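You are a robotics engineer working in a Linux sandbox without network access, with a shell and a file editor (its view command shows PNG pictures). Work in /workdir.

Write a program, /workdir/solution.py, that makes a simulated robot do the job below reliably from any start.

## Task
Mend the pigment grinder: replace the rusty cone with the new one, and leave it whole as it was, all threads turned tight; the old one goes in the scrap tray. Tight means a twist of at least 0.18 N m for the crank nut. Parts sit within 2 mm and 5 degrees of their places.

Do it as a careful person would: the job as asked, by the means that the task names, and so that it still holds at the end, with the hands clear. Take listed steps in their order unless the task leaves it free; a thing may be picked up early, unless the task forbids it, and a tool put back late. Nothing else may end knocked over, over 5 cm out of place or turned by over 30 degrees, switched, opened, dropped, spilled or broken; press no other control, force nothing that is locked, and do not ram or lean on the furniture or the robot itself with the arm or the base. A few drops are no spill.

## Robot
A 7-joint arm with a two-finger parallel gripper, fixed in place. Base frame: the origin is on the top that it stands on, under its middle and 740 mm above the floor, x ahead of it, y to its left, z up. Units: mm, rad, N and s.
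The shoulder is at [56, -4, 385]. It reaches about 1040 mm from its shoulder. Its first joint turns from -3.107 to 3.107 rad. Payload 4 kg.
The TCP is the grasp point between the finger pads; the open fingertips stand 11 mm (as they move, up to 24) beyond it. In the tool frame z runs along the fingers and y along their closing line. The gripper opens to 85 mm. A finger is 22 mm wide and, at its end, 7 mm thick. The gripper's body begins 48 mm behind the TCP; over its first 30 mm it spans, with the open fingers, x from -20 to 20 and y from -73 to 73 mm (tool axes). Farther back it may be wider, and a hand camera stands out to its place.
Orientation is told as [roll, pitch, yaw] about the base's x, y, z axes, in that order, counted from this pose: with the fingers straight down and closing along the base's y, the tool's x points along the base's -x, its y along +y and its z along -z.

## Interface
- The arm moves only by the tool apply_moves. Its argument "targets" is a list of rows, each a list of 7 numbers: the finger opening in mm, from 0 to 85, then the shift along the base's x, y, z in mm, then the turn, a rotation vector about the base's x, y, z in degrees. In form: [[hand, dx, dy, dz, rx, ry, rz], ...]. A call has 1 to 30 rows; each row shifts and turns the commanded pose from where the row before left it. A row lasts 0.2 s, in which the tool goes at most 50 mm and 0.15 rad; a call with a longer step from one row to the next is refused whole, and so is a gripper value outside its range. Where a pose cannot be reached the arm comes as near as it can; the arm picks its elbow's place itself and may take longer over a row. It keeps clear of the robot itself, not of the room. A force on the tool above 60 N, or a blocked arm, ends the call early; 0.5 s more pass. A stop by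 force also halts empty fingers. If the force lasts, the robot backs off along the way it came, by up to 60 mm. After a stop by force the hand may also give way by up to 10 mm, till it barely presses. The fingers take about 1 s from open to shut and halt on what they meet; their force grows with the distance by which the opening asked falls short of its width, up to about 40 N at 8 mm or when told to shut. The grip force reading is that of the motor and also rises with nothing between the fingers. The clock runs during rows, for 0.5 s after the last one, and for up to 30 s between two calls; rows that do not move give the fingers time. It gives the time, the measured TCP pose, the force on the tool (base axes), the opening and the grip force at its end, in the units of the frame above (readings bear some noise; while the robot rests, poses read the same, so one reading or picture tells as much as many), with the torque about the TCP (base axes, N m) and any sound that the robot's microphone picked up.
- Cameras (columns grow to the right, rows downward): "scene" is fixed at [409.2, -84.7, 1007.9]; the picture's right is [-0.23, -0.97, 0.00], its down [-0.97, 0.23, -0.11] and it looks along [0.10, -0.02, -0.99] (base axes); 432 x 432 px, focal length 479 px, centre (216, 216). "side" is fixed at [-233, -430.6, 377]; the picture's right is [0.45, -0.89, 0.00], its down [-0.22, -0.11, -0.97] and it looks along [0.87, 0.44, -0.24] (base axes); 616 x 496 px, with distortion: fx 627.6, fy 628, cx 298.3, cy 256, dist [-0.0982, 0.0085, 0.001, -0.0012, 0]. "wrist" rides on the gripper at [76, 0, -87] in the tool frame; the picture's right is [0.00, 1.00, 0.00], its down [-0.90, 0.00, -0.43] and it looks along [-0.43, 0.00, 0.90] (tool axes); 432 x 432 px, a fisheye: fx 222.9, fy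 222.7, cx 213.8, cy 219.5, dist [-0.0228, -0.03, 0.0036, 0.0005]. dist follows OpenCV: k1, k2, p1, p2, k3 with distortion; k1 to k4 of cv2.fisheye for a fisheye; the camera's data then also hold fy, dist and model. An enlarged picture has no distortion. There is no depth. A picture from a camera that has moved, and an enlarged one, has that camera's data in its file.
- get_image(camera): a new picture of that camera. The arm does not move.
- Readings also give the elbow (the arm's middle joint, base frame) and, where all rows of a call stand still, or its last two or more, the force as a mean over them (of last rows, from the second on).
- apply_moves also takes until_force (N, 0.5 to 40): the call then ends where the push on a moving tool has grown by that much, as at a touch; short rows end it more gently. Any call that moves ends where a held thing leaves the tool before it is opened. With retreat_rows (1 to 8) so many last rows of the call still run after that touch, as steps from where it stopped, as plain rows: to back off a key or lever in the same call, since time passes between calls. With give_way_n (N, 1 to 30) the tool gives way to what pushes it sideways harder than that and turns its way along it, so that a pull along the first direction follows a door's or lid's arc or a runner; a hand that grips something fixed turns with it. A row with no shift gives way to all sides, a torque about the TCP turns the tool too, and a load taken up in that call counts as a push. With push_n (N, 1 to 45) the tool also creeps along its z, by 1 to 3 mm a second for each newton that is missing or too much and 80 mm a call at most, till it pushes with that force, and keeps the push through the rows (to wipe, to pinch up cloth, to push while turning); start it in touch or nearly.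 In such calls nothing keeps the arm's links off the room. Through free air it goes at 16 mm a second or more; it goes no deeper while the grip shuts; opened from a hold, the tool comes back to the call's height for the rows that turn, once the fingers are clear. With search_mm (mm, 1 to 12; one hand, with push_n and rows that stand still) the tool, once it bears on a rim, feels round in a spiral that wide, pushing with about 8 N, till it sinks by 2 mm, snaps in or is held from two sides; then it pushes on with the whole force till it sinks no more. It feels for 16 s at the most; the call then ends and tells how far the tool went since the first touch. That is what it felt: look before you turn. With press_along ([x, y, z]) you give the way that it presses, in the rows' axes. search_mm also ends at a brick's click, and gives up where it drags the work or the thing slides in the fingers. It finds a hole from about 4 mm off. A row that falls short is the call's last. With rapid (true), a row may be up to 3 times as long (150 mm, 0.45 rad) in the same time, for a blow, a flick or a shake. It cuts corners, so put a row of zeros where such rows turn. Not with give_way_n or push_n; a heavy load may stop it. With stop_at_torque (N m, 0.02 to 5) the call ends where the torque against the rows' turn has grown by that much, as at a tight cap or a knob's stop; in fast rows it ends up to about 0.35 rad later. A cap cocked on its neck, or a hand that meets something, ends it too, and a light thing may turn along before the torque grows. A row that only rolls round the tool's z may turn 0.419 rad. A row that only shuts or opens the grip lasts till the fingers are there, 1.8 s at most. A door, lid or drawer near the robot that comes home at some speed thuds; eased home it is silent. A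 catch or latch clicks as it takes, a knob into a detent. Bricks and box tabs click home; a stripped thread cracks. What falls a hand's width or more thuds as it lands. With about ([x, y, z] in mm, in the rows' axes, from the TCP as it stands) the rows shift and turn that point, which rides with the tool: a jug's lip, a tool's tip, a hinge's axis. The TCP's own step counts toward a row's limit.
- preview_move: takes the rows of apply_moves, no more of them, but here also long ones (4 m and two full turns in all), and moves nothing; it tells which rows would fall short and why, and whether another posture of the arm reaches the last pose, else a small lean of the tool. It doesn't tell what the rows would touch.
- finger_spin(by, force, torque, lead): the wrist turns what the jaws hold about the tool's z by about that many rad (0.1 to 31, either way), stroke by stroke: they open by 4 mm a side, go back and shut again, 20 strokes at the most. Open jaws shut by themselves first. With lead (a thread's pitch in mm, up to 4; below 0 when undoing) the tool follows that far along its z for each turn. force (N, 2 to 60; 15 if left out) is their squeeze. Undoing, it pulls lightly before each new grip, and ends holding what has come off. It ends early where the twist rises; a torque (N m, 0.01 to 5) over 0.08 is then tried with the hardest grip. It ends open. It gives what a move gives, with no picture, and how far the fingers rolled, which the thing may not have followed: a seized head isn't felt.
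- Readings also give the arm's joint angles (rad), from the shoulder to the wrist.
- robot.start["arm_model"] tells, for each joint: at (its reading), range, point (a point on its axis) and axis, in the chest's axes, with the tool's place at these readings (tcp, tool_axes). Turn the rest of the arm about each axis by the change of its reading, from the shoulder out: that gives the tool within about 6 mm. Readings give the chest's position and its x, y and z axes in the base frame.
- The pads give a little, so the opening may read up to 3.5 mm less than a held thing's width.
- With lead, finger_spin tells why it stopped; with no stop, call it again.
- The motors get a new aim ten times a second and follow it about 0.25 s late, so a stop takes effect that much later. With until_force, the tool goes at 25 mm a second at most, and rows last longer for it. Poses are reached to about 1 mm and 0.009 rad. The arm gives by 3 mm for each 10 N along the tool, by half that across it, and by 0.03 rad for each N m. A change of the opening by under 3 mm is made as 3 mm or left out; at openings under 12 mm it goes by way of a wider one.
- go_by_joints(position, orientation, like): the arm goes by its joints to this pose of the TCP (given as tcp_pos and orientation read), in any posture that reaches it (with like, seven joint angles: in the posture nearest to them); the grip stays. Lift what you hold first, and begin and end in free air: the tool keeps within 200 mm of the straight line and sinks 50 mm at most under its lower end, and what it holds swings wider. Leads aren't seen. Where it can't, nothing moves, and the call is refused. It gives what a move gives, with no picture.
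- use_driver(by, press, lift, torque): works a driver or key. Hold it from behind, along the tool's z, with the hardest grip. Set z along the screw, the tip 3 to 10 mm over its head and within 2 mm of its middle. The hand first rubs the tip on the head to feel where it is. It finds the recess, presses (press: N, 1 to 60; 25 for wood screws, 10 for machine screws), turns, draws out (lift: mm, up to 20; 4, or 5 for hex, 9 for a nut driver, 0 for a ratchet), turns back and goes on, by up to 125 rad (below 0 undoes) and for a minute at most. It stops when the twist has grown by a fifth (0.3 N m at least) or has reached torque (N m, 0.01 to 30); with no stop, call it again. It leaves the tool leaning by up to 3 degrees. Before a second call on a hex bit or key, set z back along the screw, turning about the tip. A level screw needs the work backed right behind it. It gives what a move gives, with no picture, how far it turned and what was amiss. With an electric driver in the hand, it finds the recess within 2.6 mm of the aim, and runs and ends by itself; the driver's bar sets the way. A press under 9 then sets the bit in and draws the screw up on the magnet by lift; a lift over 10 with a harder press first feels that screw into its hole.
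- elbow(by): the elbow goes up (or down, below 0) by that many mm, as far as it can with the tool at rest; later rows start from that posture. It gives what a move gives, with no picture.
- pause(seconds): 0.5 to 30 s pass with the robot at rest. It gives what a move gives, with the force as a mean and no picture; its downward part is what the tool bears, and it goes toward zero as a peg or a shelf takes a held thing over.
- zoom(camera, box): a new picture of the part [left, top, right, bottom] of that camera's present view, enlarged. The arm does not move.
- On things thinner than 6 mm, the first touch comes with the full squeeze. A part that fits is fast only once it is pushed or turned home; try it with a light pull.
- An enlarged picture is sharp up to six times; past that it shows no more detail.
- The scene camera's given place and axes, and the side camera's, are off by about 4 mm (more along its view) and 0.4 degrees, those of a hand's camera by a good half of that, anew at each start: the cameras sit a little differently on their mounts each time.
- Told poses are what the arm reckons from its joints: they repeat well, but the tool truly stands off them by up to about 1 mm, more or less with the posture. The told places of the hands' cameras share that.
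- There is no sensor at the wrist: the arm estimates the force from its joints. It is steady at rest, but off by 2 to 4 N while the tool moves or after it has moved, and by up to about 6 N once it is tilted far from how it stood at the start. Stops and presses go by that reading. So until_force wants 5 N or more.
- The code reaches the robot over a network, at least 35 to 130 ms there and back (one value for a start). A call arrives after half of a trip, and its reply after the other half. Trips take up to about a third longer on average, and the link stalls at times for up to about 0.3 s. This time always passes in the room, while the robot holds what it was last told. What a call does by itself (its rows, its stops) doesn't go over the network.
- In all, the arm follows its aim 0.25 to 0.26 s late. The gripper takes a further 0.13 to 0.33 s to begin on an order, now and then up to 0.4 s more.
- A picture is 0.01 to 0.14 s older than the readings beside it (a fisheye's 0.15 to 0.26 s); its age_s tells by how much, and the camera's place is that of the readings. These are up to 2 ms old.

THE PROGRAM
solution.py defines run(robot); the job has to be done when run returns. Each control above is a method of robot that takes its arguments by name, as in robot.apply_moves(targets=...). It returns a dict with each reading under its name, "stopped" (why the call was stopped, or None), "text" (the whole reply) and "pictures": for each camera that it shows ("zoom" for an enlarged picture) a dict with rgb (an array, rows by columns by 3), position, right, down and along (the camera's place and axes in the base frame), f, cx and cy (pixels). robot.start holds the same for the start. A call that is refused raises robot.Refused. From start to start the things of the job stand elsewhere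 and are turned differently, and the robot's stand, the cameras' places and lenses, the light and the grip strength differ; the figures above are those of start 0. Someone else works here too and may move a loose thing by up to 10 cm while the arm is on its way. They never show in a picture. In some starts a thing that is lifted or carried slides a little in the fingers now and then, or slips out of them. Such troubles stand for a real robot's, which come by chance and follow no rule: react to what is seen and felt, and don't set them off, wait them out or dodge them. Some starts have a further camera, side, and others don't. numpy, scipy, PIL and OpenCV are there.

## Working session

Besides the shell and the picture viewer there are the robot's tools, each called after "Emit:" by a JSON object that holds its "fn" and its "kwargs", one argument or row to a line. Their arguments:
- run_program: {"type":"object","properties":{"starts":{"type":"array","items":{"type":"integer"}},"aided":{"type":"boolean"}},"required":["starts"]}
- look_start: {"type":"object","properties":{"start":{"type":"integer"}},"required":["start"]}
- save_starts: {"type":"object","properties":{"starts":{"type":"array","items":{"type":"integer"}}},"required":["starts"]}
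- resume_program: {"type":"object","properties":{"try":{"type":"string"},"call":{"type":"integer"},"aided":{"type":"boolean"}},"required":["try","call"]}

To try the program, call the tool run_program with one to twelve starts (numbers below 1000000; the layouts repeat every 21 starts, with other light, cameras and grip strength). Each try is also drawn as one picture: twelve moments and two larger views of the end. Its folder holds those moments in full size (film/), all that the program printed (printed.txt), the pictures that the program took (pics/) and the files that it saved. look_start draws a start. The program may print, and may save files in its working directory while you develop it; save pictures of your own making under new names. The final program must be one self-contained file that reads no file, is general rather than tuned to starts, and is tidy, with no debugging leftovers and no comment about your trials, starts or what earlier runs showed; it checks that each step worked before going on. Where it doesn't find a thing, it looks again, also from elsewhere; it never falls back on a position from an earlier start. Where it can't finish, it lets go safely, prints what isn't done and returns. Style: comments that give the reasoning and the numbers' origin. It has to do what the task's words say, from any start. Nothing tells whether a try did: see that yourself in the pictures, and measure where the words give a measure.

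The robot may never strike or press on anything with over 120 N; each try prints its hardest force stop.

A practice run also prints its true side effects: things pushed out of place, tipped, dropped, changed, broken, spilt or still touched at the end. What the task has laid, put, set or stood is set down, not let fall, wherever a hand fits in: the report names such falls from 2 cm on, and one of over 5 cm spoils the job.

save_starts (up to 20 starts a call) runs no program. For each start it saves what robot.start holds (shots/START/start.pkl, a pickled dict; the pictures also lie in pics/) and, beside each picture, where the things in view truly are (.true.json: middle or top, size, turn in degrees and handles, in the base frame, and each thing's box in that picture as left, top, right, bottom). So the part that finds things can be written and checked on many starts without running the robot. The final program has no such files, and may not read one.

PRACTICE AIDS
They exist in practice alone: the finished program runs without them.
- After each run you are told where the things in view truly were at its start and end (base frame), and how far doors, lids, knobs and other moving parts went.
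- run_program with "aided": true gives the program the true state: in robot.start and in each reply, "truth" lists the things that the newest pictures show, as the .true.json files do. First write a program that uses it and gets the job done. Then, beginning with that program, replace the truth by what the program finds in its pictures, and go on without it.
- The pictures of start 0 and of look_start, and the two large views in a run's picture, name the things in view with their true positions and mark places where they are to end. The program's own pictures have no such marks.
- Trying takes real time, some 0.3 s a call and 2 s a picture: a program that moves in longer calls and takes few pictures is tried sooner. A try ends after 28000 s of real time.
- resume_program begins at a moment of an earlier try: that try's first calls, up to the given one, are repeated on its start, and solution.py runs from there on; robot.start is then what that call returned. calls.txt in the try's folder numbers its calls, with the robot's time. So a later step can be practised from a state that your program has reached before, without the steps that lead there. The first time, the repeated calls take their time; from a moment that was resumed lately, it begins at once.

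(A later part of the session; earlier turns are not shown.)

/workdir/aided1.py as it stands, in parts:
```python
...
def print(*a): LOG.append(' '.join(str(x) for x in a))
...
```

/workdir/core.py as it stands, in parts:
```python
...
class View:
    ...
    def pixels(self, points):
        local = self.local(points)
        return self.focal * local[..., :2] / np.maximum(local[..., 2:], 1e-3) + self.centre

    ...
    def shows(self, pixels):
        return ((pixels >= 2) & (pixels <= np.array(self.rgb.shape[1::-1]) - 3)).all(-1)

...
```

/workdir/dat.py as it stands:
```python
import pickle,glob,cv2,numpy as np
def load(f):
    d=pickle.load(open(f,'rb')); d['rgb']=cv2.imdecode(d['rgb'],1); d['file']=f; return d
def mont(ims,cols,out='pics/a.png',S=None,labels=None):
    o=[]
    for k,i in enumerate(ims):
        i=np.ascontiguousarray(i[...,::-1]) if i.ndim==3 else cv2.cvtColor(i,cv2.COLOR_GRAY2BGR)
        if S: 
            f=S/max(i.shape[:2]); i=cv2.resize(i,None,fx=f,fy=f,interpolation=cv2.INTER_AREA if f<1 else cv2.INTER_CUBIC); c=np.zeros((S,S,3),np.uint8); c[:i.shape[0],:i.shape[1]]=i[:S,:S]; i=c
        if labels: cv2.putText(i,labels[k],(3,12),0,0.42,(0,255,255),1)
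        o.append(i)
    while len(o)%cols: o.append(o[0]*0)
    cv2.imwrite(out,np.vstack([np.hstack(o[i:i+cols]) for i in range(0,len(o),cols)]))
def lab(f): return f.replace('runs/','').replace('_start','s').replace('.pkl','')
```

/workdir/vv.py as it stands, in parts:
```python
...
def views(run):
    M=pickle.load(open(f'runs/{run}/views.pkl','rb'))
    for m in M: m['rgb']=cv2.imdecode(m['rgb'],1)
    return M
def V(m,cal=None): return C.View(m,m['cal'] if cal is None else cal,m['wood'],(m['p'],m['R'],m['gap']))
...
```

```bash
cd /workdir; sed -n 1020,1510p core.py
```

```text
            feet = [best_place(view, part.round, part.foot - UP * drop, part.axes, 8)
                    for drop in range(-12, 13, 3)]
            foot = feet[view.match(part.round, feet, part.axes, 0.4).argmax()]
            # Between flat pads it can turn only about their closing line.
            tilts = np.arange(-0.6, 0.6, 0.02)[:, None] * arm.axes[:, 1]
            foot, axes = best_tilt([view], part, foot, part.axes, tilts)
            for _ in range(2):
                foot, axes = refine([view], part.shape, foot, axes, 5, 0.1, yaw)
        if view.match(part.shape, foot, axes, 0.3)[0] > GOOD_MATCH - 0.05:
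            part.foot, part.axes = foot, axes
            arm.hold(part)

    # ----- room for the hand

    def gap_to_things(self, points, ignore):
        """Level distance to the nearest thing known to stand on the bench."""
        discs = [(self.spindle, 72), (self.tray, 76)]
        if self.hopper in self.stack and ignore is not self.hopper:
            discs += [(spot, 45) for spot in self.kept_free]
        for part in self.parts:
            if part is not ignore and part not in self.stack and not part.lost:
                # The new cone has its board, 80 mm square, under or beside it.
                discs.append((part.foot, 70 if part is self.new else part.radius))
                if part.lever is not None:
                    discs += [(part.foot + part.axes[:, 0] * x, 12) for x in (KNOB / 2, KNOB)]
        return np.min([length((points - at) * FLAT) - radius for at, radius in discs], 0)

    def room(self, part, feet, heading, opening):
        """The least gap that the open hand keeps to anything, round this part at these places."""
        ahead, side = way(heading), way(heading + np.pi / 2)
        tall = [(self.spindle, 34)]
        if self.crank in self.stack:
            tall.append((self.spindle + self.crank.axes[:, 0] * KNOB, 12))
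        # Discs that cover the gripper's body and the camera; only tall things reach up to them.
        upper = [(feet + ahead * x + side * y, size)
                 for x, y, size in ((0, 0, 62), (0, 50, 28), (0, -50, 28), (75, 0, 45))]
        gaps = [length((disc - at) * FLAT) - size - radius
                for disc, size in upper for at, radius in tall]
        # The leaflet leans back from its foot, which leaves more room at their height.
        gaps += [self.bench.inset(disc) + 55 - size for disc, size in upper]
        for finger in feet + side * (opening / 2 + 4), feet - side * (opening / 2 + 4):
            gaps += [self.gap_to_things(finger, part) - 12, self.bench.clearance(finger) - 10]
        return np.min(gaps, 0)

    def places_for(self, part):
        """Feet on bare bench that the arm can bring this part to."""
        arm, bench = self.arm, self.bench
        feet = bench.cells[::2, ::2].reshape(-1, 3)
        feet = feet[(bench.clearance(feet) > part.radius) & (arm.radius(feet) > WRIST_REACH[0] + 15)
                    & (arm.radius(feet) < WRIST_REACH[1] - 15)]
        # The way there must not lead over the leaflet.
        between = self.spindle + np.linspace(0.3, 1, 8)[:, None, None] * (feet - self.spindle)
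        feet = feet[bench.inset(between).min(0) > part.radius]
        if not len(feet):
            raise Failure(f'there is no room on the bench for the {part.name}')
        return feet

    def free_spot(self, part):
        """The foot and heading at which to lay a part: roomy first, then near the grinder."""
        arm, bench, feet = self.arm, self.bench, self.places_for(part)
        heading = arm.azimuth(feet)
        gaps = [self.room(part, feet, heading, part.opening)]
        for along in (0,) if part.lever is None else (0, KNOB / 2, KNOB):
            at = feet + way(heading) * along
            gaps += [bench.clearance(at) - part.radius, self.gap_to_things(at, part) - part.radius]
        gaps = np.min(gaps + [length(feet - spot) - 40 for spot in self.bad_spots], 0)
        if gaps.max() < 3:
            raise Failure(f'there is no room on the bench for the {part.name}')
        best = (np.minimum(gaps, 30) - 0.03 * length(feet - self.spindle)).argmax()
        return feet[best], heading[best]

    def rolling_spot(self, part):
        """The foot and heading at which the hand has room to lean over with a fallen crank."""
        arm, bench, feet = self.arm, self.bench, self.places_for(part)
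        headings, room = np.arange(0, 2 * np.pi, 0.2), []
        for heading in headings:
            held = tool_axes(heading) @ arm.grasp[1]
            axes = turn(held @ part.roll) @ tool_axes(heading)
            # The crank, the camera and the fingers come near the bench; the rest stays higher.
            low = [*part.shape[::8, :3] @ held.T, axes @ (arm.camera[0] - UP * PAD_END),
                   axes[:, 1] * (part.push + 10)]
            low = feet + np.array(low)[:, None]
            high = feet - np.array([0, 100, 200, WRIST + PAD_END])[:, None, None] * axes[:, 2]
            gaps = [*bench.clearance(low) - 20, *self.gap_to_things(low, part) - 20,
                    *bench.inset(high) - 7, *length((high[:3] - self.spindle) * FLAT) - 96,
                    arm.radius(high[3]) - WRIST_REACH[0], WRIST_REACH[1] - arm.radius(high[3]),
                    100 * (1.9 - abs(wrap(heading - arm.azimuth(feet))))]  # the last joint's range
            room.append(np.min(gaps, 0))
        if np.max(room) < 0:
            raise Failure('there is no room on the bench to stand the crank up')
        merit = np.minimum(room, 25) - 0.02 * length(feet - self.spindle)
        heading, foot = np.unravel_index(merit.argmax(), merit.shape)
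        return feet[foot], headings[heading]

    def approach(self, part):
        """The tool's axes and opening for taking a part: along its axis, turned to where there is
        room, and with the fingers less wide where there is little."""
        arm = self.arm
        azimuth = arm.azimuth(part.foot)
        tilt = arm.lean(part.foot, tilt_of(part.axes[:, 2]))
        if part.lever is not None:  # the fingers go on either side of the crank's arm
            swings = wrap(yaw_of(part.axes) - azimuth + np.array([0, np.pi]))
        elif part in self.stack or length(tilt - tilt_of(part.axes[:, 2])) > 0.03:
            swings = np.zeros(1)  # flat pads allow a lean only about their closing line
        else:
            swings = np.arange(-2.5, 2.6, 0.25)
        for opening in part.opening, part.width + 9:
            gaps = np.minimum(self.room(part, part.foot, azimuth + swings, opening), 15)
            if part in self.stack or gaps.max() > 0:
                break
        best = (gaps * (part not in self.stack) - 2 * abs(swings)).argmax()
        return tool_axes(azimuth + swings[best], tilt), opening

    # ----- handling

    def pick(self, part):
        """Take a part, looking again at each stage of the way down: it may have been moved."""
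        arm = self.arm
        if arm.held is part:
            return
        if part.lost:
            self.find(part)
        if part in self.stack:
            self.hover_over_grinder()
        axes, opening = self.approach(part)
        arm.opening = opening

        def grip_point():
            return part.foot + part.axes[:, 2] * part.pinch - axes[:, 2] * PAD_END

        clear = part.top - part.pinch + 5  # from here up the fingertips are over the part
        for stage, lift in enumerate((clear + 35, clear + 6, 0)):
            was = part.foot
            place = grip_point() - axes[:, 2] * lift
            if stage == 0:
                self.travel(place, axes)
                arrived = True
            else:
                arrived = arm.move(place, step=5, settle=True, until_force=12)
            seen = self.sight(part)
            if not seen or (stage and length(part.foot - was) > 3) or not arrived:
                if not seen:
                    self.lose(part)
                arm.move(arm.aim - axes[:, 2] * 30)
                raise Mishap(f"the {part.name} isn't where it was")
        self.grip(part)
        self.take_up(part)

    def grip(self, part):
        arm, opening = self.arm, self.arm.opening
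        arm.fingers(max(part.width - 12, 0))  # 8 mm short of the width gives the full squeeze
        if abs(arm.gap - part.width + 1) > 3:
            arm.fingers(opening)
            self.lose(part)
            raise Mishap(f"the fingers didn't close on the {part.name}")

    def take_up(self, part):
        """Measure the gripped part while its height is still known, and lift it clear."""
        arm = self.arm
        self.sight(part, 3)
        arm.hold(part)
        if part in self.stack:
            self.stack.remove(part)
        self.rise()

    def hover_over_grinder(self):
        """Measure the spindle's place from close by, in the posture that will work on it."""
        arm = self.arm
        heading = arm.azimuth(self.spindle)
        height = TRAVEL_HEIGHT + (arm.held.top if arm.held else 0)
        self.travel(self.spindle - way(heading) * 40 + UP * height, tool_axes(heading))
        if not self.sight_grinder(arm.look(self.spindle + 105 * UP, 55)):
            self.follow_grinder()

    def follow_grinder(self):
        """Find the grinder anew. If it has been turned, the parts' directions turn with it."""
        self.find_grinder([self.spindle] + list(self.search_places(self.spindle)))
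        view = self.look_down(self.spindle + 30 * UP, 100, 260)
        axes = self.sight_base(view, yaw_of(self.base_axes) + np.arange(-0.78, 0.78, 0.02))
        change = axes @ self.base_axes.T
        if abs(yaw_of(change)) > 0.05:  # less is the error of measuring
            self.base_axes = axes
            for part in self.parts:
                part.home += yaw_of(change)
                part.axes = change @ part.axes if part in self.stack else part.axes
        raise Mishap("the grinder isn't where it was")

    def upright_axes(self, heading):
        """The tool's axes at about this heading with which the held part is upright."""
        axes = tool_axes(heading)
        return turn(-tilt_of(axes @ self.arm.grasp[1][:, 2])) @ axes

    def lower(self, foot):
        """Lower the held part till it bears, and tell how far above this place that is."""
        arm = self.arm
        for force in (TOUCH, TOUCH + 3):  # the first stop may be no more than a wrong reading
            touched = not arm.carry(foot - 7 * UP, step=2.5, until_force=force)
            above = arm.carried()[0][2] - foot[2]
            if above < 1.5:
                break
        if touched and above > 3:  # it may have slid down in the fingers
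            self.sight_held()
        return arm.carried()[0][2] - foot[2] if touched else -np.inf

    def release(self):
        arm, part = self.arm, self.arm.held
        part.foot, part.axes = arm.carried()
        arm.held = None
        arm.fingers(part.opening)
        arm.move(arm.aim - arm.aim_axes[:, 2] * 50, settle=True)

    def set_down(self, foot, axes):
        """Set the held part down on a level surface and check that it stands there."""
        arm, part = self.arm, self.arm.held
        self.rise()
        arm.carry(foot * FLAT + UP * CARRY_HEIGHT, axes)
        arm.carry(foot + 40 * UP, settle=True)
        self.sight_held()
        arm.carry(foot + 6 * UP, step=5, until_force=TOUCH)
        if abs(self.lower(foot)) > 4:
            self.bad_spots.append(foot)
            raise Mishap(f"the {part.name} didn't come to bear where it should")
        self.release()
        part.foot, part.axes = part.foot * FLAT + UP * foot[2], turn(UP * yaw_of(part.axes))
        part.lost = not self.sight(part)

    def roll_over(self, part):
        """Take the fallen crank to free bench, turn it past its balance and let it settle."""
        arm = self.arm
        axes, arm.opening = self.approach(part)
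        if self.room(part, part.foot, yaw_of(axes), arm.opening) < -20:  # the gaps have margins
            raise Failure("the crank lies where the hand can't get at it")
        place = part.foot + UP * part.pinch - axes[:, 2] * PAD_END
        self.travel(place - axes[:, 2] * 40, axes)
        arm.move(place, step=5, until_force=12)
        self.grip(part)
        arm.hold(part)
        self.rise()
        foot, heading = self.rolling_spot(part)
        self.crank.foot = foot
        level = self.upright_axes(heading)
        arm.carry(foot + UP * CARRY_HEIGHT, level, step=20)  # gently: a round knob is a poor hold
        arm.carry(foot + 45 * UP, step=12)
        arm.carry(foot + 45 * UP, turn(level @ arm.grasp[1] @ part.roll) @ level)
        lowest = (part.hull @ arm.carried()[1][2]).min()
        arm.carry(foot + UP * (1 - lowest), step=4, until_force=TOUCH)
        arm.held = None
        arm.fingers(part.opening)
        arm.move(arm.aim + arm.aim_axes[:, 1] * part.push, step=4, until_force=12)
        arm.move(arm.aim - arm.aim_axes[:, 2] * 50)
        arm.move(arm.aim + 50 * UP, level)

    def park(self, part):
        if part is self.nut and part in self.stack:
            self.unscrew()
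        self.pick(part)
        foot, heading = self.free_spot(part)
        if part.lever is not None:
            heading += wrap(2 * (yaw_of(self.arm.axes) - yaw_of(self.arm.carried()[1]))) / 2
        self.set_down(foot, self.upright_axes(heading))

    def scrap(self):
        arm = self.arm
        self.pick(self.rusty)
        view = self.look_down(self.tray - way(arm.azimuth(self.tray)) * 10, 170, 230)
        tray = blue_tray(view, self.tray, 160)
        if tray is None:
            self.find_tray()
        else:
            self.tray = tray
        floor = self.tray + 4 * UP
        self.set_down(floor, tool_axes(arm.azimuth(floor), arm.lean(floor)))
        if not self.rusty.lost:
            view = arm.look(self.rusty.middle(), 60)
            if within(view.colours(self.rusty.foot + rim(0, 27)[:, :3]), BLUE).mean() > 0.4:
                return
        raise Mishap("the rusty cone isn't in the tray")

    def bring_over_spindle(self, heading=None):
        """Hold the part upright 5 mm over the spindle: at this heading, or as it used to point."""
        arm = self.arm

        def axes():
            home = arm.held.home + yaw_of(arm.axes) - yaw_of(arm.carried()[1])
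            return self.upright_axes(home if heading is None else heading)

        self.rise()
        arm.carry(self.spindle + UP * CARRY_HEIGHT, axes(), settle=True)
        # The part hides the tip from here, but enough shows to tell that the grinder has stayed.
        view = arm.look(self.spindle + 40 * UP, 90)
        shape = np.vstack([BASE, self.stack_shape()])
        if length(best_place(view, shape, self.spindle, self.base_axes, 15) - self.spindle) > 3:
            self.follow_grinder()
        self.sight_held()
        arm.carry(self.spindle + UP * (SPINDLE_TOP + 10), axes(), step=8)
        arm.carry(self.spindle + UP * (SPINDLE_TOP + 5), settle=True)

    def line_up_hopper(self):
        """The recess forgives 1.5 mm and has no lead-in. In one picture, and at nearly one height,
        its rim and the hopper's edge can be lined up free of the camera's and the arm's errors."""
        arm = self.arm
        edge = rim(1, 28, NEAR, 96)
        mouth = np.vstack([rim(RECESS_TOP, radius, NEAR, 96) for radius in (29.5, 33.2)])
        arm.carry(self.spindle + UP * (RECESS_TOP + 4), step=5, settle=True, until_force=10)
        for _ in range(5):  # the joints stick, so a move ends up to 1 mm off
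            view = arm.look(self.spindle + UP * (RECESS_TOP + 10), 44)
            here = locate(view, edge, *arm.carried(), 1.6)
            miss = (locate(view, mouth, self.spindle, UPRIGHT, 1.6) - here) * FLAT
            if length(miss) < 0.7:
                break
            arm.move(arm.aim + miss * 0.8, settle=True)

    def push_past(self, height):
        """Lower the held part to this height; if it bears on a rim, feel round for the way in."""
        arm = self.arm
        arm.move(arm.aim + UP * (height - arm.carried()[0][2]), step=2, until_force=TOUCH)
        if arm.carried()[0][2] > height + 1.5:
            still = [(arm.aim, arm.aim_axes)] * 3
            arm.follow(still, push_n=10, search_mm=4, press_along=[0, 0, -1])
        if arm.carried()[0][2] > height + 2:
            self.sight_held()  # the search may have gone in with the part slid down in the fingers
        if arm.carried()[0][2] > height + 2:
            raise Mishap(f"the {arm.held.name} won't go on")

    def fit(self, part):
        arm = self.arm
        if part.lost:
            self.find(part)
        self.hover_over_grinder()
        self.pick(part)
        # Only the crank's direction shows, and the new cone never had one.
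        self.bring_over_spindle(None if part is self.crank else arm.azimuth(self.spindle))
        if part is self.hopper:  # it clears the spindle and the cone
            self.line_up_hopper()
            self.push_past(part.seat + 2)
        else:
            self.push_past(SPINDLE_TOP - 7)
        foot = arm.carried()[0] * FLAT + UP * part.seat
        if arm.carried()[0][2] > part.seat + 8:
            arm.carry(foot + 6 * UP, step=5, until_force=12)
        if abs(self.lower(foot)) > 3:
            raise Mishap(f"the {part.name} doesn't reach its seat")
        self.release()
        self.stack.append(part)
        part.level = part.seat
        part.foot, part.axes = self.spindle + UP * part.seat, turn(UP * yaw_of(part.axes))
        if not self.sight(part) or length((part.foot - self.spindle) * FLAT) > 2.5:
            self.lose(part)
            raise Mishap(f"the {part.name} doesn't sit in its place")
        turned = abs(wrap(yaw_of(part.axes) - part.home))
        if part is self.crank and turned > 0.045:  # half of the 5 degrees allowed
            raise Mishap('the crank points another way than it did')

    # ----- the thread

    def turn_nut(self, sense):
        """One stroke, with the wrist wound up for it first: 1 undoes and -1 screws down."""
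        arm, nut = self.arm, self.nut
        arm.fingers(nut.width + 8)
        heading = arm.azimuth(self.spindle)
        wound = wrap(yaw_of(arm.aim_axes) - heading)
        arm.move(self.spindle + UP * (nut.level + nut.pinch + PAD_END), tool_axes(heading + wound))
        if abs(sense * STROKE / 2 + wound) > 0.01:
            arm.roll(-sense * STROKE / 2 - wound, self.spindle)
        arm.fingers(nut.width - 12)
        if abs(arm.gap - nut.width + 1) > 3:
            arm.fingers(nut.opening)
            raise Mishap("the fingers didn't close on the nut")
        arm.roll(sense * STROKE, self.spindle, sense * RISE)
        nut.level = np.clip(nut.level + sense * RISE, nut.seat, NUT_FREE)

    def nut_is_loose(self):
        """Pull by 3 mm. A thread that holds bends the arm by that much with under 10 N."""
        arm = self.arm
        start, before = arm.aim, arm.position[2]
        arm.move(start + 3 * UP)
        loose = arm.position[2] - before > 1.6
        if not loose:
            arm.move(start)
        return loose

    def reach_for_nut(self, sense):
        arm, nut = self.arm, self.nut
        arm.opening = nut.opening
        heading = arm.azimuth(self.spindle) - sense * STROKE / 2
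        self.travel(self.spindle + UP * 180, tool_axes(heading))
        was = self.spindle
        if not self.sight_grinder(arm.look(self.spindle + 120 * UP, 50)):
            self.follow_grinder()
        if length(self.spindle - was) < 1.5:  # the place from five sides beats that from one
            self.spindle = was
        arm.move(self.spindle + UP * (nut.level + nut.pinch + PAD_END), step=5, until_force=12)

    def unscrew(self):
        arm, nut = self.arm, self.nut
        self.reach_for_nut(1)
        for _ in range(16):  # the thread is 8 mm long, which takes ten
            self.turn_nut(1)
            if nut.level > NUT_FREE - 2 and self.nut_is_loose():
                nut.foot = arm.position - UP * (nut.pinch + PAD_END)
                return self.take_up(nut)
        arm.fingers(nut.opening)
        raise Failure("the nut won't come off")

    def start_thread(self):
        arm, nut = self.arm, self.nut
        self.hover_over_grinder()
        self.pick(nut)
        self.bring_over_spindle(arm.azimuth(self.spindle) + STROKE / 2)
        arm.move(arm.aim - 13 * UP, step=1.5, until_force=6)
        if arm.carried()[0][2] > NUT_FREE + 2.5:  # it may have slid down in the fingers
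            self.sight_held()
        # A push alone may make the thread catch, so a nut is given up only if it is loose.
        if abs(arm.carried()[0][2] - NUT_FREE) > 3 and self.nut_is_loose():
            raise Mishap("the nut doesn't sit on the spindle's tip")
        arm.move(arm.aim * FLAT + UP * (arm.position[2] - 1.5))  # 5 N
        arm.roll(-STROKE, arm.carried()[0], -RISE)
        arm.move(arm.position + UP)
        if self.nut_is_loose():
            raise Mishap("the nut's thread didn't catch")
        arm.held, nut.level = None, NUT_FREE - RISE / 2
        self.stack.append(nut)

    def screw_on(self):
        arm, nut = self.arm, self.nut
        if nut.lost:
            self.find(nut)
        if nut in self.stack and nut.level < NUT_FREE:
            self.reach_for_nut(-1)
        else:
            self.start_thread()
        while nut.level > nut.seat + RISE:
            self.turn_nut(-1)
        # One stop may be a wrong reading, so it has to come twice more on the spot. Weak
        # fingers slip before the full torque, and get a smaller margin.
        stops = 0
        for torque in [TIGHT] * 6 + [0.8 * TIGHT] * 6:
            turned, stopped = arm.tighten(2 * np.pi, PITCH, torque)
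            stops = stopped * (stops + 1 if turned < 0.4 else 1)
            if stops == 3:
                break
        else:
            raise Failure("the nut doesn't get tight")
        nut.level = nut.seat
        arm.fingers(nut.opening)
        self.rise()
        self.inspect()

    def inspect(self):
        """A nut that is tight but stands high has caught askew, and has to come off again."""
        nut = self.nut
        nut.foot, nut.axes = self.spindle + UP * nut.seat, UPRIGHT
        if not self.measure(nut, GOOD_MATCH - 0.15):
            raise Mishap("the nut can't be made out")
        if nut.foot[2] > nut.seat + 3:
            nut.level = min(nut.foot[2], NUT_FREE)
            self.unscrew()
            raise Mishap("the nut got tight before it was down")

    def clear_away(self):
        """Leave nothing in the hand, and the hand well clear of the work."""
        part = self.arm.held
        try:
            if part is not None:
                foot, heading = self.free_spot(part)
                self.set_down(foot, self.upright_axes(heading))
        except (Mishap, Failure):
            if self.arm.held:
                self.lower(self.arm.carried()[0] * FLAT)
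                self.release()
        if self.arm.opening < 30:
            self.arm.fingers(50)
        self.rise(280)


def run(robot):
    job = Job(robot)
    steps = job.steps()
    try:
        while steps:
            job.attempt(steps[0][1])
            steps.pop(0)
    except (Failure, robot.Refused) as reason:
        print(f'Stopped: {reason}. Not done: {"; ".join(name for name, _ in steps)}.')
    try:
        job.attempt(job.clear_away)
    except (Failure, robot.Refused) as reason:
        print(f"The hand couldn't be taken clear: {reason}.")
```

```bash
cd /workdir; cat tail.py mk.sh mkx.py mkback.py x_drop.py smoke.py q16.py vv.py; ls; ls tries 2>/dev/null | tail -30
```

```text
# ======================================================================= DEV HARNESS
import pickle as _pk, sys as _sys, traceback as _tb, time as _time
_LOG=[]; _META=[]; _T={}; _S={'depth':0,'job':None,'clock':0,'last':{}}
_N={'rusty cone':'rusty cone','new cone':'new cone','hopper':'grinder hopper','cover':'hopper cover','crank':'grinder crank','nut':'crank nut'}
def _f(x):
    if isinstance(x,np.ndarray):
        if x.shape==(3,3): return 'R(%.1f,%.1f,y%.1f)'%(*np.degrees(tilt_of(x[:,2]*np.sign(x[2,2]))[:2]),np.degrees(yaw_of(x)))
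        return '['+' '.join('%.1f'%v for v in x.ravel()[:9])+']'
    if isinstance(x,(list,tuple)): return '('+' '.join(_f(v) for v in x[:9])+')'
    if isinstance(x,Part): return x.name
    if isinstance(x,(float,np.floating)): return '%.2f'%x
    if isinstance(x,View): return 'v%d'%getattr(x,'n',-1)
    return str(x)[:160]
def _log(*a): _LOG.append('%5.0f '%_S['clock']+' '*_S['depth']+' '.join(_f(x) for x in a))
def _true(p):
    t=_T.get(_N[p.name])
    if not t: return None
    c=np.array(t['centre']); c[2]=t['foot_top_z'][0] if t['tilt']<8 else c[2]-p.top/2
    if p.name=='crank': c-=29.3*way(np.radians(t['yaw']))
    return c
def _err(p):
    c=_true(p)
    if c is None or p.foot is None: return ''
    t=_T[_N[p.name]]; return 'err'+_f(p.foot-c)+' ttilt %s tyaw %s'%(t['tilt'],t['yaw'])
class _Robot:
    def __init__(s,r): s._r=r; s.start=r.start; s.Refused=r.Refused; s._n=0; s._note(r.start)
    def _note(s,rep):
        _S['clock']=rep.get('clock',_S['clock']) or _S['clock']
        for t in rep.get('truth',[]):
            o=_T.get(t['name']); _T[t['name']]=t; j=_S['job']; held=j and j.arm.held and _N[j.arm.held.name]
            if o and 'centre' in t and t['name']!=held and not (j and j.arm.gap<29 and t['name']=='crank nut') and t['name'] in list(_N.values())+['pigment grinder','spares board','letter r block','scrap tray','grinder leaflet'] and length(np.subtract(o['centre'],t['centre']))>2.5 and not (t['name']=='crank nut' and length(np.subtract(o['centre'],t['centre']))<4):
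                _log('!! MOVED',t['name'],o['centre'],o.get('yaw'),'->',t['centre'],t.get('yaw'),t.get('tilt'))
        extra=[l for l in rep['text'].split('\n') if l.strip() and not l.startswith(('clock','tcp_pos','orientation','force','mean force','wrist_t','finger_gap','grip_f','joint','elbow','chest')) and 'changed by as much' not in l]
        return extra
    def __getattr__(s,name):
        def call(**k):
            rep=getattr(s._r,name)(**k); s._n+=1; extra=s._note(rep)
            if name=='zoom': _S['pic']=rep['pictures']['zoom']
            elif name=='pause': _log('.pause',rep['wrist_torque'][2],rep['force'])
            else:
                o={a:b for a,b in k.items() if a!='targets'}
                if o or [e for e in extra if 'stops so far' not in e] or VERBOSE: _log('.c%d'%s._n,len(k.get('targets',[])),' '.join(f'{a[:7]}={b}' for a,b in o.items()),rep['tcp_pos'],'F',rep['force'],'tz',rep['wrist_torque'][2],'gap',rep['finger_gap'],' | '.join(e[:110] for e in extra if 'stops so far' not in e).replace('; the commanded pose is now the measured one',''))
            return rep
        return call
VERBOSE=False
def _wrap(cls,name,after=None,before=False):
    fn=getattr(cls,name)
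    def w(self,*a,**k):
        if before: _log('>',name,*a); _S['depth']+=1
        try: r=fn(self,*a,**k)
        except (Mishap,Failure) as e:
            if not getattr(e,'told',0): e.told=1; _log('!! '+type(e).__name__,e)
            raise
        finally:
            if before: _S['depth']-=1
        if after: _log(name,*after(self,a,r))
        return r
    setattr(cls,name,w)
_look=Arm.look
def _look2(self,point,radius):
    v=_look(self,point,radius); v.n=len(_META); j=_S['job']; fr=_sys._getframe(1); tag=[]
    while fr and len(tag)<2:
        if fr.f_code.co_name not in ('w','look_down','<listcomp>'): tag.append(fr.f_code.co_name)
        fr=fr.f_back
    pic=_S['pic']
    _META.append(dict(pic,rgb=cv2.imencode('.png',pic['rgb'])[1],tag='.'.join(tag),p=self.position,R=self.axes,gap=self.gap,truth=dict(_T),held=self.held and self.held.name,cal=self.correction,wood=v.wood,point=point,
        parts={p.name:(p.foot,p.axes) for p in j.parts},spindle=j.spindle,stack=[p.name for p in j.stack],clock=_S['clock']))
    _S['view']=v; return v
Arm.look=_look2
def _sc(p): return _S['view'],_S['view'].match(p.shape,p.foot,p.axes,0.3)[0]
def _gerr(j): return 'err'+_f((j.spindle-_T['pigment grinder']['centre'])*FLAT) if 'pigment grinder' in _T else ''
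for _n in ('survey','park','scrap','fit','screw_on','unscrew','start_thread','find','find_tray','find_grinder','clear_away','find_on_spindle','follow_grinder','line_up_hopper','seek_fallen_crank','roll_over'): _wrap(Job,_n,before=True)
_wrap(Job,'sight',lambda j,a,r:(a[0],r,*_sc(a[0]),a[0].foot,a[0].axes,_err(a[0])))
_wrap(Job,'measure',lambda j,a,r:(a[0],r,*_sc(a[0]),a[0].foot,a[0].axes,_err(a[0])))
_wrap(Job,'sight_held',lambda j,a,r:(j.arm.held,*_sc(j.arm.held),'grasp',j.arm.grasp[0],j.arm.held.axes,_err(j.arm.held)))
_wrap(Job,'sight_grinder',lambda j,a,r:(r,a[0],a[0].match(j.stack_shape(),j.spindle,UPRIGHT,0.4)[0],a[0].match(SPINDLE_TIP,j.spindle,UPRIGHT)[0],j.spindle,_gerr(j)))
_wrap(Job,'sight_base',lambda j,a,r:(r,_T.get('pigment grinder',{}).get('yaw')))
_wrap(Job,'calibrate',lambda j,a,r:(_S.setdefault('first',[_T.get(n,{}).get('yaw') for n in ('crank nut','grinder crank','pigment grinder')]),j.arm.correction[:3],np.degrees(j.arm.correction[3:])*10,j.spindle,_gerr(j)))
_wrap(Job,'free_spot',lambda j,a,r:(a[0],r))
_wrap(Job,'rolling_spot',lambda j,a,r:(r,np.degrees(wrap(r[1]-j.arm.azimuth(r[0]))),'x.k',(j.arm.grasp[1][0,0]),a[0].roll))
_wrap(Job,'lower',lambda j,a,r:(r,))
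_wrap(Job,'nut_is_loose',lambda j,a,r:(r,j.arm.position,_T.get('crank nut',{}).get('foot_top_z')))
_wrap(Arm,'hold',lambda s,a,r:(a[0],s.grasp[0],'gap',s.gap))
_wrap(Arm,'tighten',lambda s,a,r:(r,[(_T.get(n,{}).get('foot_top_z',[0])[0],_T.get(n,{}).get('yaw')) for n in ('crank nut','grinder crank','pigment grinder')],_S.get('first')))
_fc=fallen_crank
def fallen_crank(view,feet):
    p=_fc(view,feet); sc=p and view.match(p.shape,p.foot,p.axes,0.3)[0]; _log('fallen ',view,sc,p and (p.foot,p.roll,p.pinch)); return p
_init=Job.__init__
def _init2(self,robot): _init(self,robot); _S['job']=self
Job.__init__=_init2
_run=run
def run(robot):
    t=_time.process_time()
    try: _run(_Robot(robot))
    except Exception: _LOG.append(_tb.format_exc()); print(_LOG[-1][-200:])
    finally:
        j=_S['job']; _log('END cpu',_time.process_time()-t,'tray',j.tray,'crank angle',np.degrees(j.crank.home),{n:(_T[n]['centre'],_T[n]['yaw'],_T[n]['tilt']) for n in ('pigment grinder','grinder crank') if n in _T})
        open('log.txt','w').write('\n'.join(_LOG)+'\n'); _pk.dump(_META,open('views.pkl','wb'))
        print('mishaps:',[l.split('!!')[1][:60] for l in _LOG if '!!' in l][:6])
# ---- state for resuming
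import zlib as _z, base64 as _b64
def _dump(j):
    d={k:v for k,v in j.__dict__.items() if k in('spindle','base_axes','tray','bad_spots','kept_free')}
    d['stack']=[p.name for p in j.stack]; d['parts']={p.name:{k:getattr(p,k) for k in('foot','axes','level','home','lost')} for p in j.parts}
    d['arm']={k:v for k,v in j.arm.__dict__.items() if k not in('robot','held','lens')}; d['held']=j.arm.held and j.arm.held.name
    d['lens']={k:(v if k!='rgb' else np.zeros((v.shape[0],1),np.uint8)) for k,v in j.arm.lens.items()}
    d['bench']=j.bench and (j.bench.cells[170,170],j.bench.to_edge.round().astype(np.int16),np.minimum(j.bench.to_thing,120).round().astype(np.int16))
    return d
def _load(robot,text):
    d=_pk.loads(_z.decompress(_b64.b64decode(text))); j=Job.__new__(Job); j.robot=robot; j.arm=a=Arm.__new__(Arm); a.robot=robot
    a.__dict__.update(d['arm']); a.lens=d['lens']; a.read(robot.start)
    if length(a.aim-a.position)>5: a.aim,a.aim_axes=a.position,a.axes
    j.parts=make_parts(); j.rusty,j.new,j.hopper,j.cover,j.crank,j.nut=j.parts; by={p.name:p for p in j.parts}
    for n,s in d['parts'].items(): by[n].__dict__.update(s)
    a.held=by.get(d['held']); j.stack=[by[n] for n in d['stack']]
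    for k in('spindle','base_axes','tray','bad_spots','kept_free'): setattr(j,k,d.get(k,[]))
    j.bench=None
    if d['bench']:
        j.bench=b=Bench.__new__(Bench); b.cells=grid(d['bench'][0],510,Bench.STEP); b.to_edge,b.to_thing=(x.astype(float) for x in d['bench'][1:])
    _S['job']=j; return j
_att=Job.attempt
def _att2(self,step):
    _S['k']=_S.get('k',-1)+1
    try: open('state_%d_call%d.txt'%(_S['k'],self.robot._n),'wb').write(_b64.b64encode(_z.compress(_pk.dumps(_dump(self)))))
    except Exception as e: _log('no state',e)
    return _att(self,step)
Job.attempt=_att2
#!/bin/bash
# dev build: core + harness (+ extra lines from $1)
cat core.py tail.py > solution.py; [ -n "$1" ] && echo -e "$1" >> solution.py; python -c "import solution" 
import sys
run,k,x=sys.argv[1:4]
import glob
f=glob.glob(f'runs/{run}/state_{k}_call*.txt')[0]
open('solution.py','w').write(open('core.py').read()+open('tail.py').read()+"STATE='%s'\n"%open(f).read()+open(x).read())
print(f)
import sys,pickle,zlib,base64,numpy as np,core as C
from vv import views,V
run,n=sys.argv[1],int(sys.argv[2]); st=pickle.load(open('shots/%s/start.pkl'%run.split('start')[1],'rb'))
class R: start=st
M=views(run); a=C.Arm(R); m=M[n]; a.correction=m['cal']; a.wood=m['wood']; a.aim,a.aim_axes=m['p'],m['R']; a.opening=m['gap']
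wide=[x for x in M if x['tag'].startswith('survey')][-3:]; b=C.Bench([V(x) for x in wide],m['spindle'])
P=C.make_parts()
d=dict(spindle=m['spindle'],base_axes=C.turn(C.UP*np.radians(m['truth']['pigment grinder']['yaw'])),tray=np.array(m['truth']['scrap tray']['centre'])*C.FLAT,bad_spots=[],stack=m['stack'],held=None,
 parts={p.name:dict(foot=m['parts'][p.name][0],axes=m['parts'][p.name][1],level=p.seat,home=np.radians(m['truth']['pigment grinder']['yaw']),lost=p.name=='crank') for p in P},
 arm={k:v for k,v in a.__dict__.items() if k not in('robot','held','lens')},lens={k:(v if k!='rgb' else np.zeros((v.shape[0],1),np.uint8)) for k,v in a.lens.items()},
 bench=(b.cells[170,170],b.to_edge.round().astype(np.int16),np.minimum(b.to_thing,120).round().astype(np.int16)))
x='''
def _run(robot):
    j=_load(robot,STATE); out=[]
    def tt(): t=_T['grinder crank']; return 't%d/d%d'%(t['tilt'],length((np.array(t['centre'])-j.spindle)*FLAT))
    ro=Job.roll_over
    def ro2(self,*p): out.append("roll(%s)"%tt()); ro(self,*p)
    Job.roll_over=ro2
    try: j.attempt(lambda: j.park(j.crank)); out.append('parked '+tt())
    except Failure as e: out.append('FAIL %s %s'%(e,tt()))
    print(' '.join(out))
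'''
open('solution.py','w').write(open('core.py').read()+open('tail.py').read()+"STATE=%r\n"%base64.b64encode(zlib.compress(pickle.dumps(d)))+x)
print([w['tag'] for w in wide],m['tag'],m['stack'])
def _run(robot):
    j=_load(robot,STATE); a=j.arm; c=j.crank; out=[]
    rng=np.random.default_rng(int(abs(j.spindle[0]*977+j.spindle[1]*31))+SEED)
    if SLIPPED: j.lose(c); c.foot=a.position*FLAT; a.held=None
    def tt(): t=_T['grinder crank']; return 't%d/d%d'%(t['tilt'],length((np.array(t['centre'])-j.spindle)*FLAT))
    ro=Job.roll_over
    def ro2(self,*p): out.append("roll(%s)"%tt()); ro(self,*p)
    Job.roll_over=ro2
    try:
        for rep in range(N):
            j.attempt(lambda: j.pick(c)); out.append('picked;')
            foot,heading=j.free_spot(c)
            feet=j.bench.cells[::4,::4].reshape(-1,3); feet=feet[(j.bench.inset(feet)>85)&(length(feet-j.spindle)<260)&(j.bench.clearance(feet)>30)&(j.gap_to_things(feet,c)>25)&(a.radius(feet)<650)&(a.radius(feet)>280)]
            foot=feet[rng.integers(len(feet))]; d=way(a.azimuth(foot)+rng.choice([0,np.pi])+rng.uniform(-.5,.5)); ax=j.upright_axes(a.azimuth(foot)+rng.uniform(-2,2))
            a.carry(foot+UP*CARRY_HEIGHT,ax); sg=1 if j.bench.inset(foot+a.aim_axes[:,1]*-150)>j.bench.inset(foot+a.aim_axes[:,1]*150) else -1; t=turn(a.aim_axes[:,0]*rng.uniform(0.8,1.1)*sg)@a.aim_axes
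            if j.bench.inset(foot-t[:,2]*150)<j.bench.inset(foot+t[:,2]*150): t=a.aim_axes@t.T@a.aim_axes
            a.move(a.aim,t)
            a.held=None; a.fingers(c.opening); c.lost=True; c.foot=foot; a.move(a.aim,ax)
            j.look_down(foot,200); out.append('drop '+tt()); _log('DROP',_T['grinder crank'])
            if _T['grinder crank']['centre'][2]<0: break
        j.attempt(lambda: j.pick(c)); out.append('picked;')
    except Failure as e: out.append('FAIL %s %s'%(e,tt()))
    print(' '.join(out))
SEED=0; N=6; TILT=0.9; SLIPPED=False
# offline shape check of the planning code
from vv import *
M=views('012_start10'); 
class A(C.Arm):
    def __init__(s): s.pivot=np.array([60.,0,0]); s.held=None
j=C.Job.__new__(C.Job); j.arm=A(); j.parts=C.make_parts(); j.rusty,j.new,j.hopper,j.cover,j.crank,j.nut=j.parts
m=M[22]; j.spindle=m['spindle']; j.tray=np.array([470,553.,0]); j.bad_spots=[]; j.kept_free=[]
j.bench=C.Bench([V(M[k]) for k in (8,9,10)],j.spindle); j.stack=[j.rusty,j.hopper,j.cover,j.crank]
for p in j.parts: p.foot,p.axes=m['parts'][p.name]; p.lost=False
if __name__=='__main__':
    for p in j.parts: a,o=j.approach(p); print(p.name,round(np.degrees(C.yaw_of(a))),o,np.round(j.free_spot(p)[0]))
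from vv import *
import glob
P={p.name:p for p in C.make_parts()}; C.GOOD_MATCH=0.2; ims=[]; labs=[]
for f in ('017_start0','017_start3','017_start5','017_start6'):
    M=views(f)
    for k,m in enumerate(M):
        t=m['truth'].get('rusty cone')
        if t and 80<t['tilt']<115 and t['centre'][2]>0 and C.length(m['point']*C.FLAT-np.array(t['centre'])*C.FLAT)<3:
            v=V(m); p=C.find_fallen(v,P['rusty cone'],C.grid(m['point']*C.FLAT,20,1.).reshape(-1,3))
            if p is None: continue
            sc=v.match(p.shape,p.foot,p.axes,0.3)[0]; print(f,k,round(m['p'][2]),round(sc,2),p.foot.round(1),round(np.degrees(C.yaw_of(p.axes))))
            im=draw(v,p.shape,p.foot,p.axes,k=(K:=3 if m["p"][2]>300 else 1)); x,y=(v.pixels(p.middle())*K).astype(int); h=int(v.scale(p.foot)*K*34)
            ims.append(im[max(0,y-h):y+h,max(0,x-h):x+h]); labs.append('%.2f'%sc)
mont(ims,6,'pics/a.png',S=320,labels=labs)
import pickle,cv2,numpy as np,importlib
import core as C
from dat import mont
def views(run):
    M=pickle.load(open(f'runs/{run}/views.pkl','rb'))
    for m in M: m['rgb']=cv2.imdecode(m['rgb'],1)
    return M
def V(m,cal=None): return C.View(m,m['cal'] if cal is None else cal,m['wood'],(m['p'],m['R'],m['gap']))
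def draw(v,shape,foot,axes,col=(0,255,0),im=None,k=2):
    if im is None: im=cv2.resize(v.rgb.astype(np.uint8),None,fx=k,fy=k,interpolation=cv2.INTER_CUBIC)
    _,px,_=v.outline(shape,foot,axes)
    for p in px:
        cv2.circle(im,tuple(int(x) for x in np.round((p+0.5)*k-0.5)),1,col,-1)
    return im
aided1.py
cal.pkl
core.py
core_v1.py
core_v2.py
core_v3.py
core_v4.py
core_v5.py
core_v6a.py
core_v6b.py
dat.py
dev_last.py
e1.py
e2.py
e3.py
ex1.py
ex2.py
ex3.py
ex4.py
ex5.py
ex6.py
g1.py
g2.py
g3.py
g4.py
g5.py
g6.py
g7.py
knob.npy
lg.sh
lib0.py
mk.sh
mkback.py
mkstate.py
mkx.py
mont.py
ortho.py
pics
pr.sh
q1.py
q10.py
q11.py
q12.py
q13.py
q14.py
q15.py
q16.py
q2.py
q3.py
q4.py
q5.py
q6.py
q7.py
q8.py
q9.py
runs
sc.py
shots
smoke.py
solution.py
start0
summ.py
t1.py
tail.py
tcal.pkl
vis.py
vv.py
wide.pkl
x_brk.py
x_brk2.py
x_drop.py
x_fol.py
x_hop.py
x_tumble.py
```

```bash
cd /workdir; ls runs/039_start69 runs/039_start69/film | head -60; grep -n -E "slip|MOVED|> find|Failure" runs/039_start69/log.txt | head -20; python - <<'E'
from vv import *
M=views('039_start69'); ims=[];labs=[]
for k,m in enumerate(M):
    t=m['truth'].get('grinder hopper')
    if t and t['tilt']>60 and len(ims)<6: print(k,m['tag'],t,m['point']); ims.append(m['rgb']); labs.append(str(k))
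print({n:(t['centre'],t.get('yaw'),t.get('size')) for n,t in M[-1]['truth'].items()})
mont(ims,3,'pics/a.png',S=432,labels=labs)
E
```

```text
runs/039_start69:
calls.txt
film
film.png
log.txt
pics
printed.txt
solution.py
state_0_call0.txt
state_1_call34.txt
state_2_call105.txt
state_3_call127.txt
state_4_call149.txt
state_5_call171.txt
state_6_call197.txt
state_7_call221.txt
state_8_call298.txt
views.pkl

runs/039_start69/film:
00_0s.png
01_25s.png
02_74s.png
03_98s.png
04_124s.png
05_159s.png
06_221s.png
07_276s.png
08_345s.png
09_431s.png
10_616s.png
11_688s.png
2:    1  > find_grinder <generator object Job.grinder_guesses at 0x7f2c297243d0>
6:   40  > find new cone
120:  348  !! Mishap the hopper slipped out of the fingers
122:  348  > find hopper
128:  688   !! Failure the hopper is nowhere to be seen standing
61 find.fit {'name': 'grinder hopper', 'centre': [519.0, 466.0, 28.0], 'size': [56.0, 56.0, 44.0], 'yaw': 59.0, 'tilt': 90, 'foot_top_z': [-11.0, 68.0]} [577.1 430.5   0. ]
62 find.fit {'name': 'grinder hopper', 'centre': [519.0, 466.0, 28.0], 'size': [56.0, 56.0, 44.0], 'yaw': 59.0, 'tilt': 90, 'foot_top_z': [-11.0, 68.0]} [516.89412216 579.36553695   0.        ]
63 find.fit {'name': 'grinder hopper', 'centre': [519.0, 466.0, 28.0], 'size': [56.0, 56.0, 44.0], 'yaw': 59.0, 'tilt': 90, 'foot_top_z': [-11.0, 68.0]} [404.22170836 389.38390891   0.        ]
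64 find.fit {'name': 'grinder hopper', 'centre': [519.0, 466.0, 28.0], 'size': [56.0, 56.0, 44.0], 'yaw': 59.0, 'tilt': 90, 'foot_top_z': [-11.0, 68.0]} [487.29863144 266.72627965   0.        ]
65 find.fit {'name': 'grinder hopper', 'centre': [519.0, 466.0, 28.0], 'size': [56.0, 56.0, 44.0], 'yaw': 59.0, 'tilt': 90, 'foot_top_z': [-11.0, 68.0]} [676.72170836 495.5724335    0.        ]
66 find.fit {'name': 'grinder hopper', 'centre': [519.0, 466.0, 28.0], 'size': [56.0, 56.0, 44.0], 'yaw': 59.0, 'tilt': 90, 'foot_top_z': [-11.0, 68.0]} [377.58377733 598.15864039   0.        ]Traceback (most recent call last):
  File "<stdin>", line 6, in <module>
KeyError: 'centre'
```

View /workdir/pics/a.png

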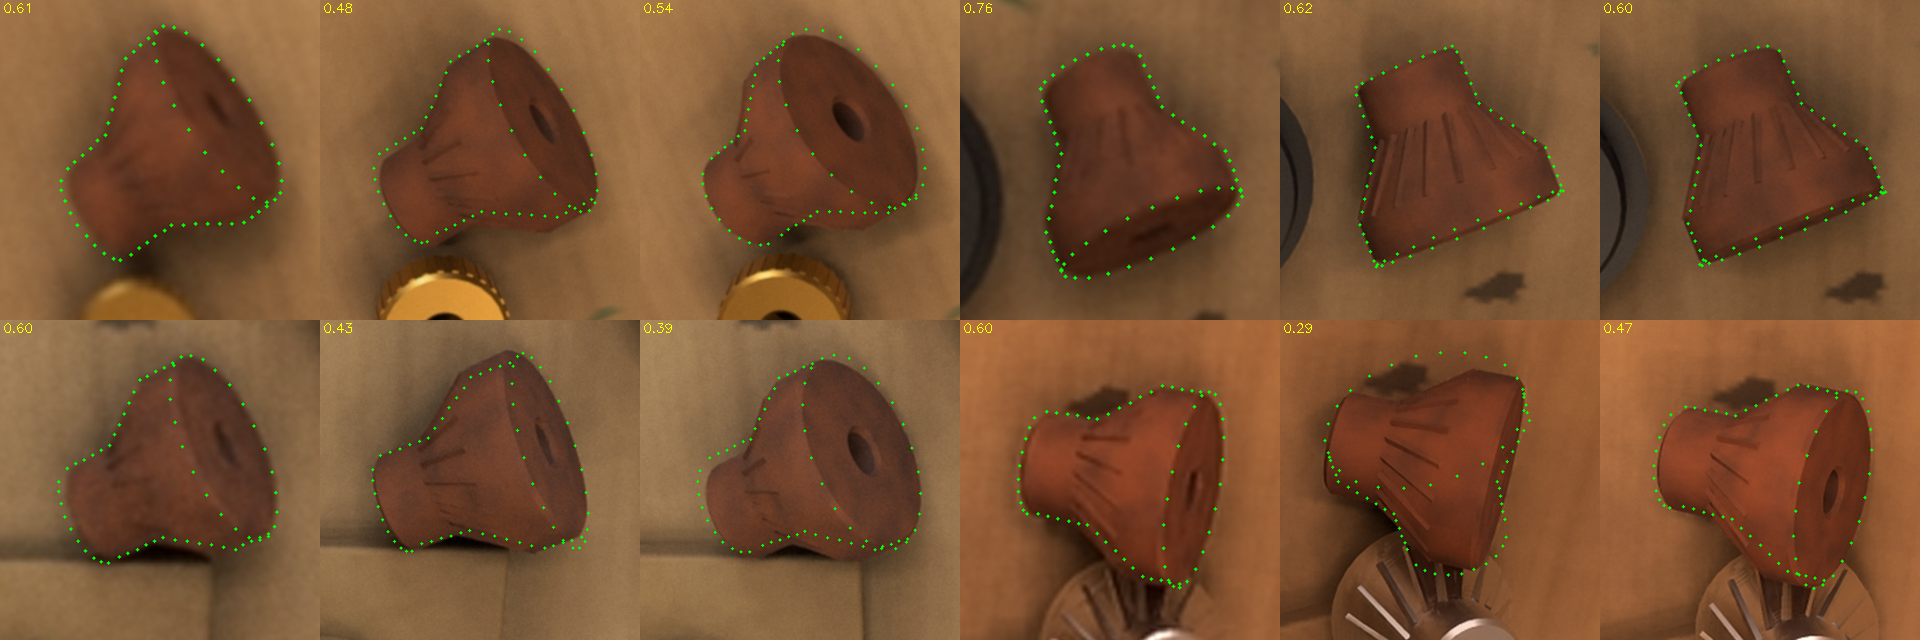

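```bash
cd /workdir; python - <<'E'
from vv import *
ims=[];labs=[]
for f in ('039_start69','017_start13','017_start19'):
  M=views(f); n=0
  for k,m in enumerate(M):
    t=m['truth'].get('grinder hopper')
    if t and t['tilt']>60 and n<2:
        v=V(m); px=v.pixels(np.array(t['centre']))
        if v.shows(px[None])[0]: print(f,k,m['tag'],t,m['point']); ims.append(m['rgb']); labs.append(f+' '+str(k)); n+=1
  print({n:(t.get('centre'),t.get('yaw')) for n,t in M[-1]['truth'].items() if 'centre' in t})
mont(ims,3,'pics/a.png',S=432,labels=labs)
E
```

```text
039_start69 61 find.fit {'name': 'grinder hopper', 'centre': [519.0, 466.0, 28.0], 'size': [56.0, 56.0, 44.0], 'yaw': 59.0, 'tilt': 90, 'foot_top_z': [-11.0, 68.0]} [577.1 430.5   0. ]
039_start69 62 find.fit {'name': 'grinder hopper', 'centre': [519.0, 466.0, 28.0], 'size': [56.0, 56.0, 44.0], 'yaw': 59.0, 'tilt': 90, 'foot_top_z': [-11.0, 68.0]} [516.89412216 579.36553695   0.        ]
{'pigment grinder': ([307.0, 250.0, 65.0], 4.0), 'new cone': ([306.0, 250.0, 63.0], -61.0), 'grinder hopper': ([519.0, 466.0, 28.0], 59.0), 'hopper cover': ([312.0, 112.0, 11.0], -17.0), 'grinder crank': ([457.0, 271.0, 15.0], 33.0), 'crank nut': ([420.0, 566.0, 9.0], 36.0), 'grinder leaflet': ([167.0, 427.0, 133.0], 44.0), 'etching paper': ([-113.0, 481.0, 110.0], None), 'scrap tray': ([428.0, 419.0, 13.0], 48.0), 'spares board': ([128.0, 153.0, 9.0], 59.0), 'letter r block': ([199.0, 13.0, 12.0], 31.0), 'goods board': ([516.0, 601.0, -166.0], 45.0), 'travel brush': ([497.0, 691.0, -308.0], 45.0), 'yoke bar': ([550.0, 656.0, -309.0], 45.0), 'thumb nut': ([549.0, 468.0, -314.0], 45.0), 'pressure block': ([615.0, 626.0, -314.0], 45.0), 'fittings board': ([562.0, 569.0, -321.0], 45.0), 'press frame': ([223.0, 180.0, -275.0], 45.0), 'watercolour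 tin': ([403.0, 332.0, -323.0], 45.0), 'drive roller': ([95.0, 65.0, -292.0], 45.0), 'top roller': ([62.0, 19.0, -300.0], 45.0), 'rusty cone': ([428.0, 419.0, 21.0], 7.0), 'roller board': ([14.0, 21.0, -314.0], 45.0), 'proof book': ([-339.0, 283.0, 120.0], 143.0)}
017_start13 52 _run.run {'name': 'grinder hopper', 'centre': [108.0, 457.0, 28.0], 'size': [56.0, 56.0, 44.0], 'yaw': 102.0, 'tilt': 90, 'foot_top_z': [-6.0, 62.0]} [234.76257842 493.60100725   0.        ]
017_start13 53 _run.run {'name': 'grinder hopper', 'centre': [108.0, 457.0, 28.0], 'size': [56.0, 56.0, 44.0], 'yaw': 102.0, 'tilt': 90, 'foot_top_z': [-6.0, 62.0]} [108. 457.   0.]
{'pigment grinder': ([236.0, 493.0, 65.0], 113.0), 'new cone': ([162.0, 277.0, 22.0], -164.0), 'grinder hopper': ([108.0, 457.0, 28.0], 102.0), 'hopper cover': ([172.0, 460.0, 17.0], -106.0), 'grinder crank': ([288.0, 628.0, 8.0], -107.0), 'crank nut': ([276.0, 355.0, 9.0], 128.0), 'grinder leaflet': ([-32.0, 460.0, 133.0], 90.0), 'etching paper': ([-270.0, 310.0, 110.0], None), 'scrap tray': ([154.0, 719.0, 13.0], 95.0), 'spares board': ([157.0, 224.0, 9.0], 97.0), 'letter r block': ([282.0, 200.0, 12.0], 76.0), 'press frame': ([180.0, 335.0, -275.0], 90.0), 'watercolour tin': ([200.0, 570.0, -323.0], 90.0), 'rusty cone': ([675.0, 823.0, -723.0], 107.0), 'thumb nut': ([207.0, 877.0, -314.0], 90.0), 'fittings board': ([145.0, 850.0, -321.0], 90.0)}
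017_start19 50 _run.run {'name': 'grinder hopper', 'centre': [269.0, 289.0, 28.0], 'size': [56.0, 56.0, 44.0], 'yaw': -163.0, 'tilt': 90, 'foot_top_z': [-8.0, 64.0]} [231.94882194 486.9823197    0.        ]
017_start19 51 _run.run {'name': 'grinder hopper', 'centre': [269.0, 289.0, 28.0], 'size': [56.0, 56.0, 44.0], 'yaw': -163.0, 'tilt': 90, 'foot_top_z': [-8.0, 64.0]} [269. 289.   0.]
{'pigment grinder': ([233.0, 488.0, 65.0], 117.0), 'new cone': ([154.0, 235.0, 25.0], 110.0), 'grinder hopper': ([269.0, 289.0, 28.0], -163.0), 'hopper cover': ([1081.0, 1426.0, -729.0], 105.0), 'grinder crank': ([145.0, 482.0, 8.0], -56.0), 'crank nut': ([276.0, 349.0, 9.0], 125.0), 'letter r block': ([282.0, 200.0, 12.0], 76.0), 'scrap tray': ([159.0, 662.0, 13.0], 72.0), 'spares board': ([154.0, 235.0, 9.0], 110.0), 'grinder leaflet': ([-32.0, 442.0, 133.0], 90.0), 'white flat box right back ear': ([184.0, 499.0, -168.0], None), 'white flat box right side': ([185.0, 397.0, -168.0], None), 'white flat box right lid wing': ([174.0, 600.0, -168.0], None), 'white flat box right front ear': ([185.0, 295.0, -168.0], None), 'jar board': ([90.0, 90.0, -166.0], 90.0), 'etching paper': ([-270.0, 310.0, 110.0], None), 'drive roller': ([171.0, 163.0, -292.0], 90.0), 'watercolour tin lid': ([129.0, 570.0, -275.0], None), 'press frame': ([180.0, 335.0, -275.0], 90.0), 'goods board': ([90.0, 840.0, -166.0], 90.0), 'thumb nut': ([207.0, 823.0, -314.0], 90.0), 'watercolour tin': ([200.0, 570.0, -323.0], 90.0), 'rusty cone': ([1208.0, 446.0, -724.0], 84.0)}
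```

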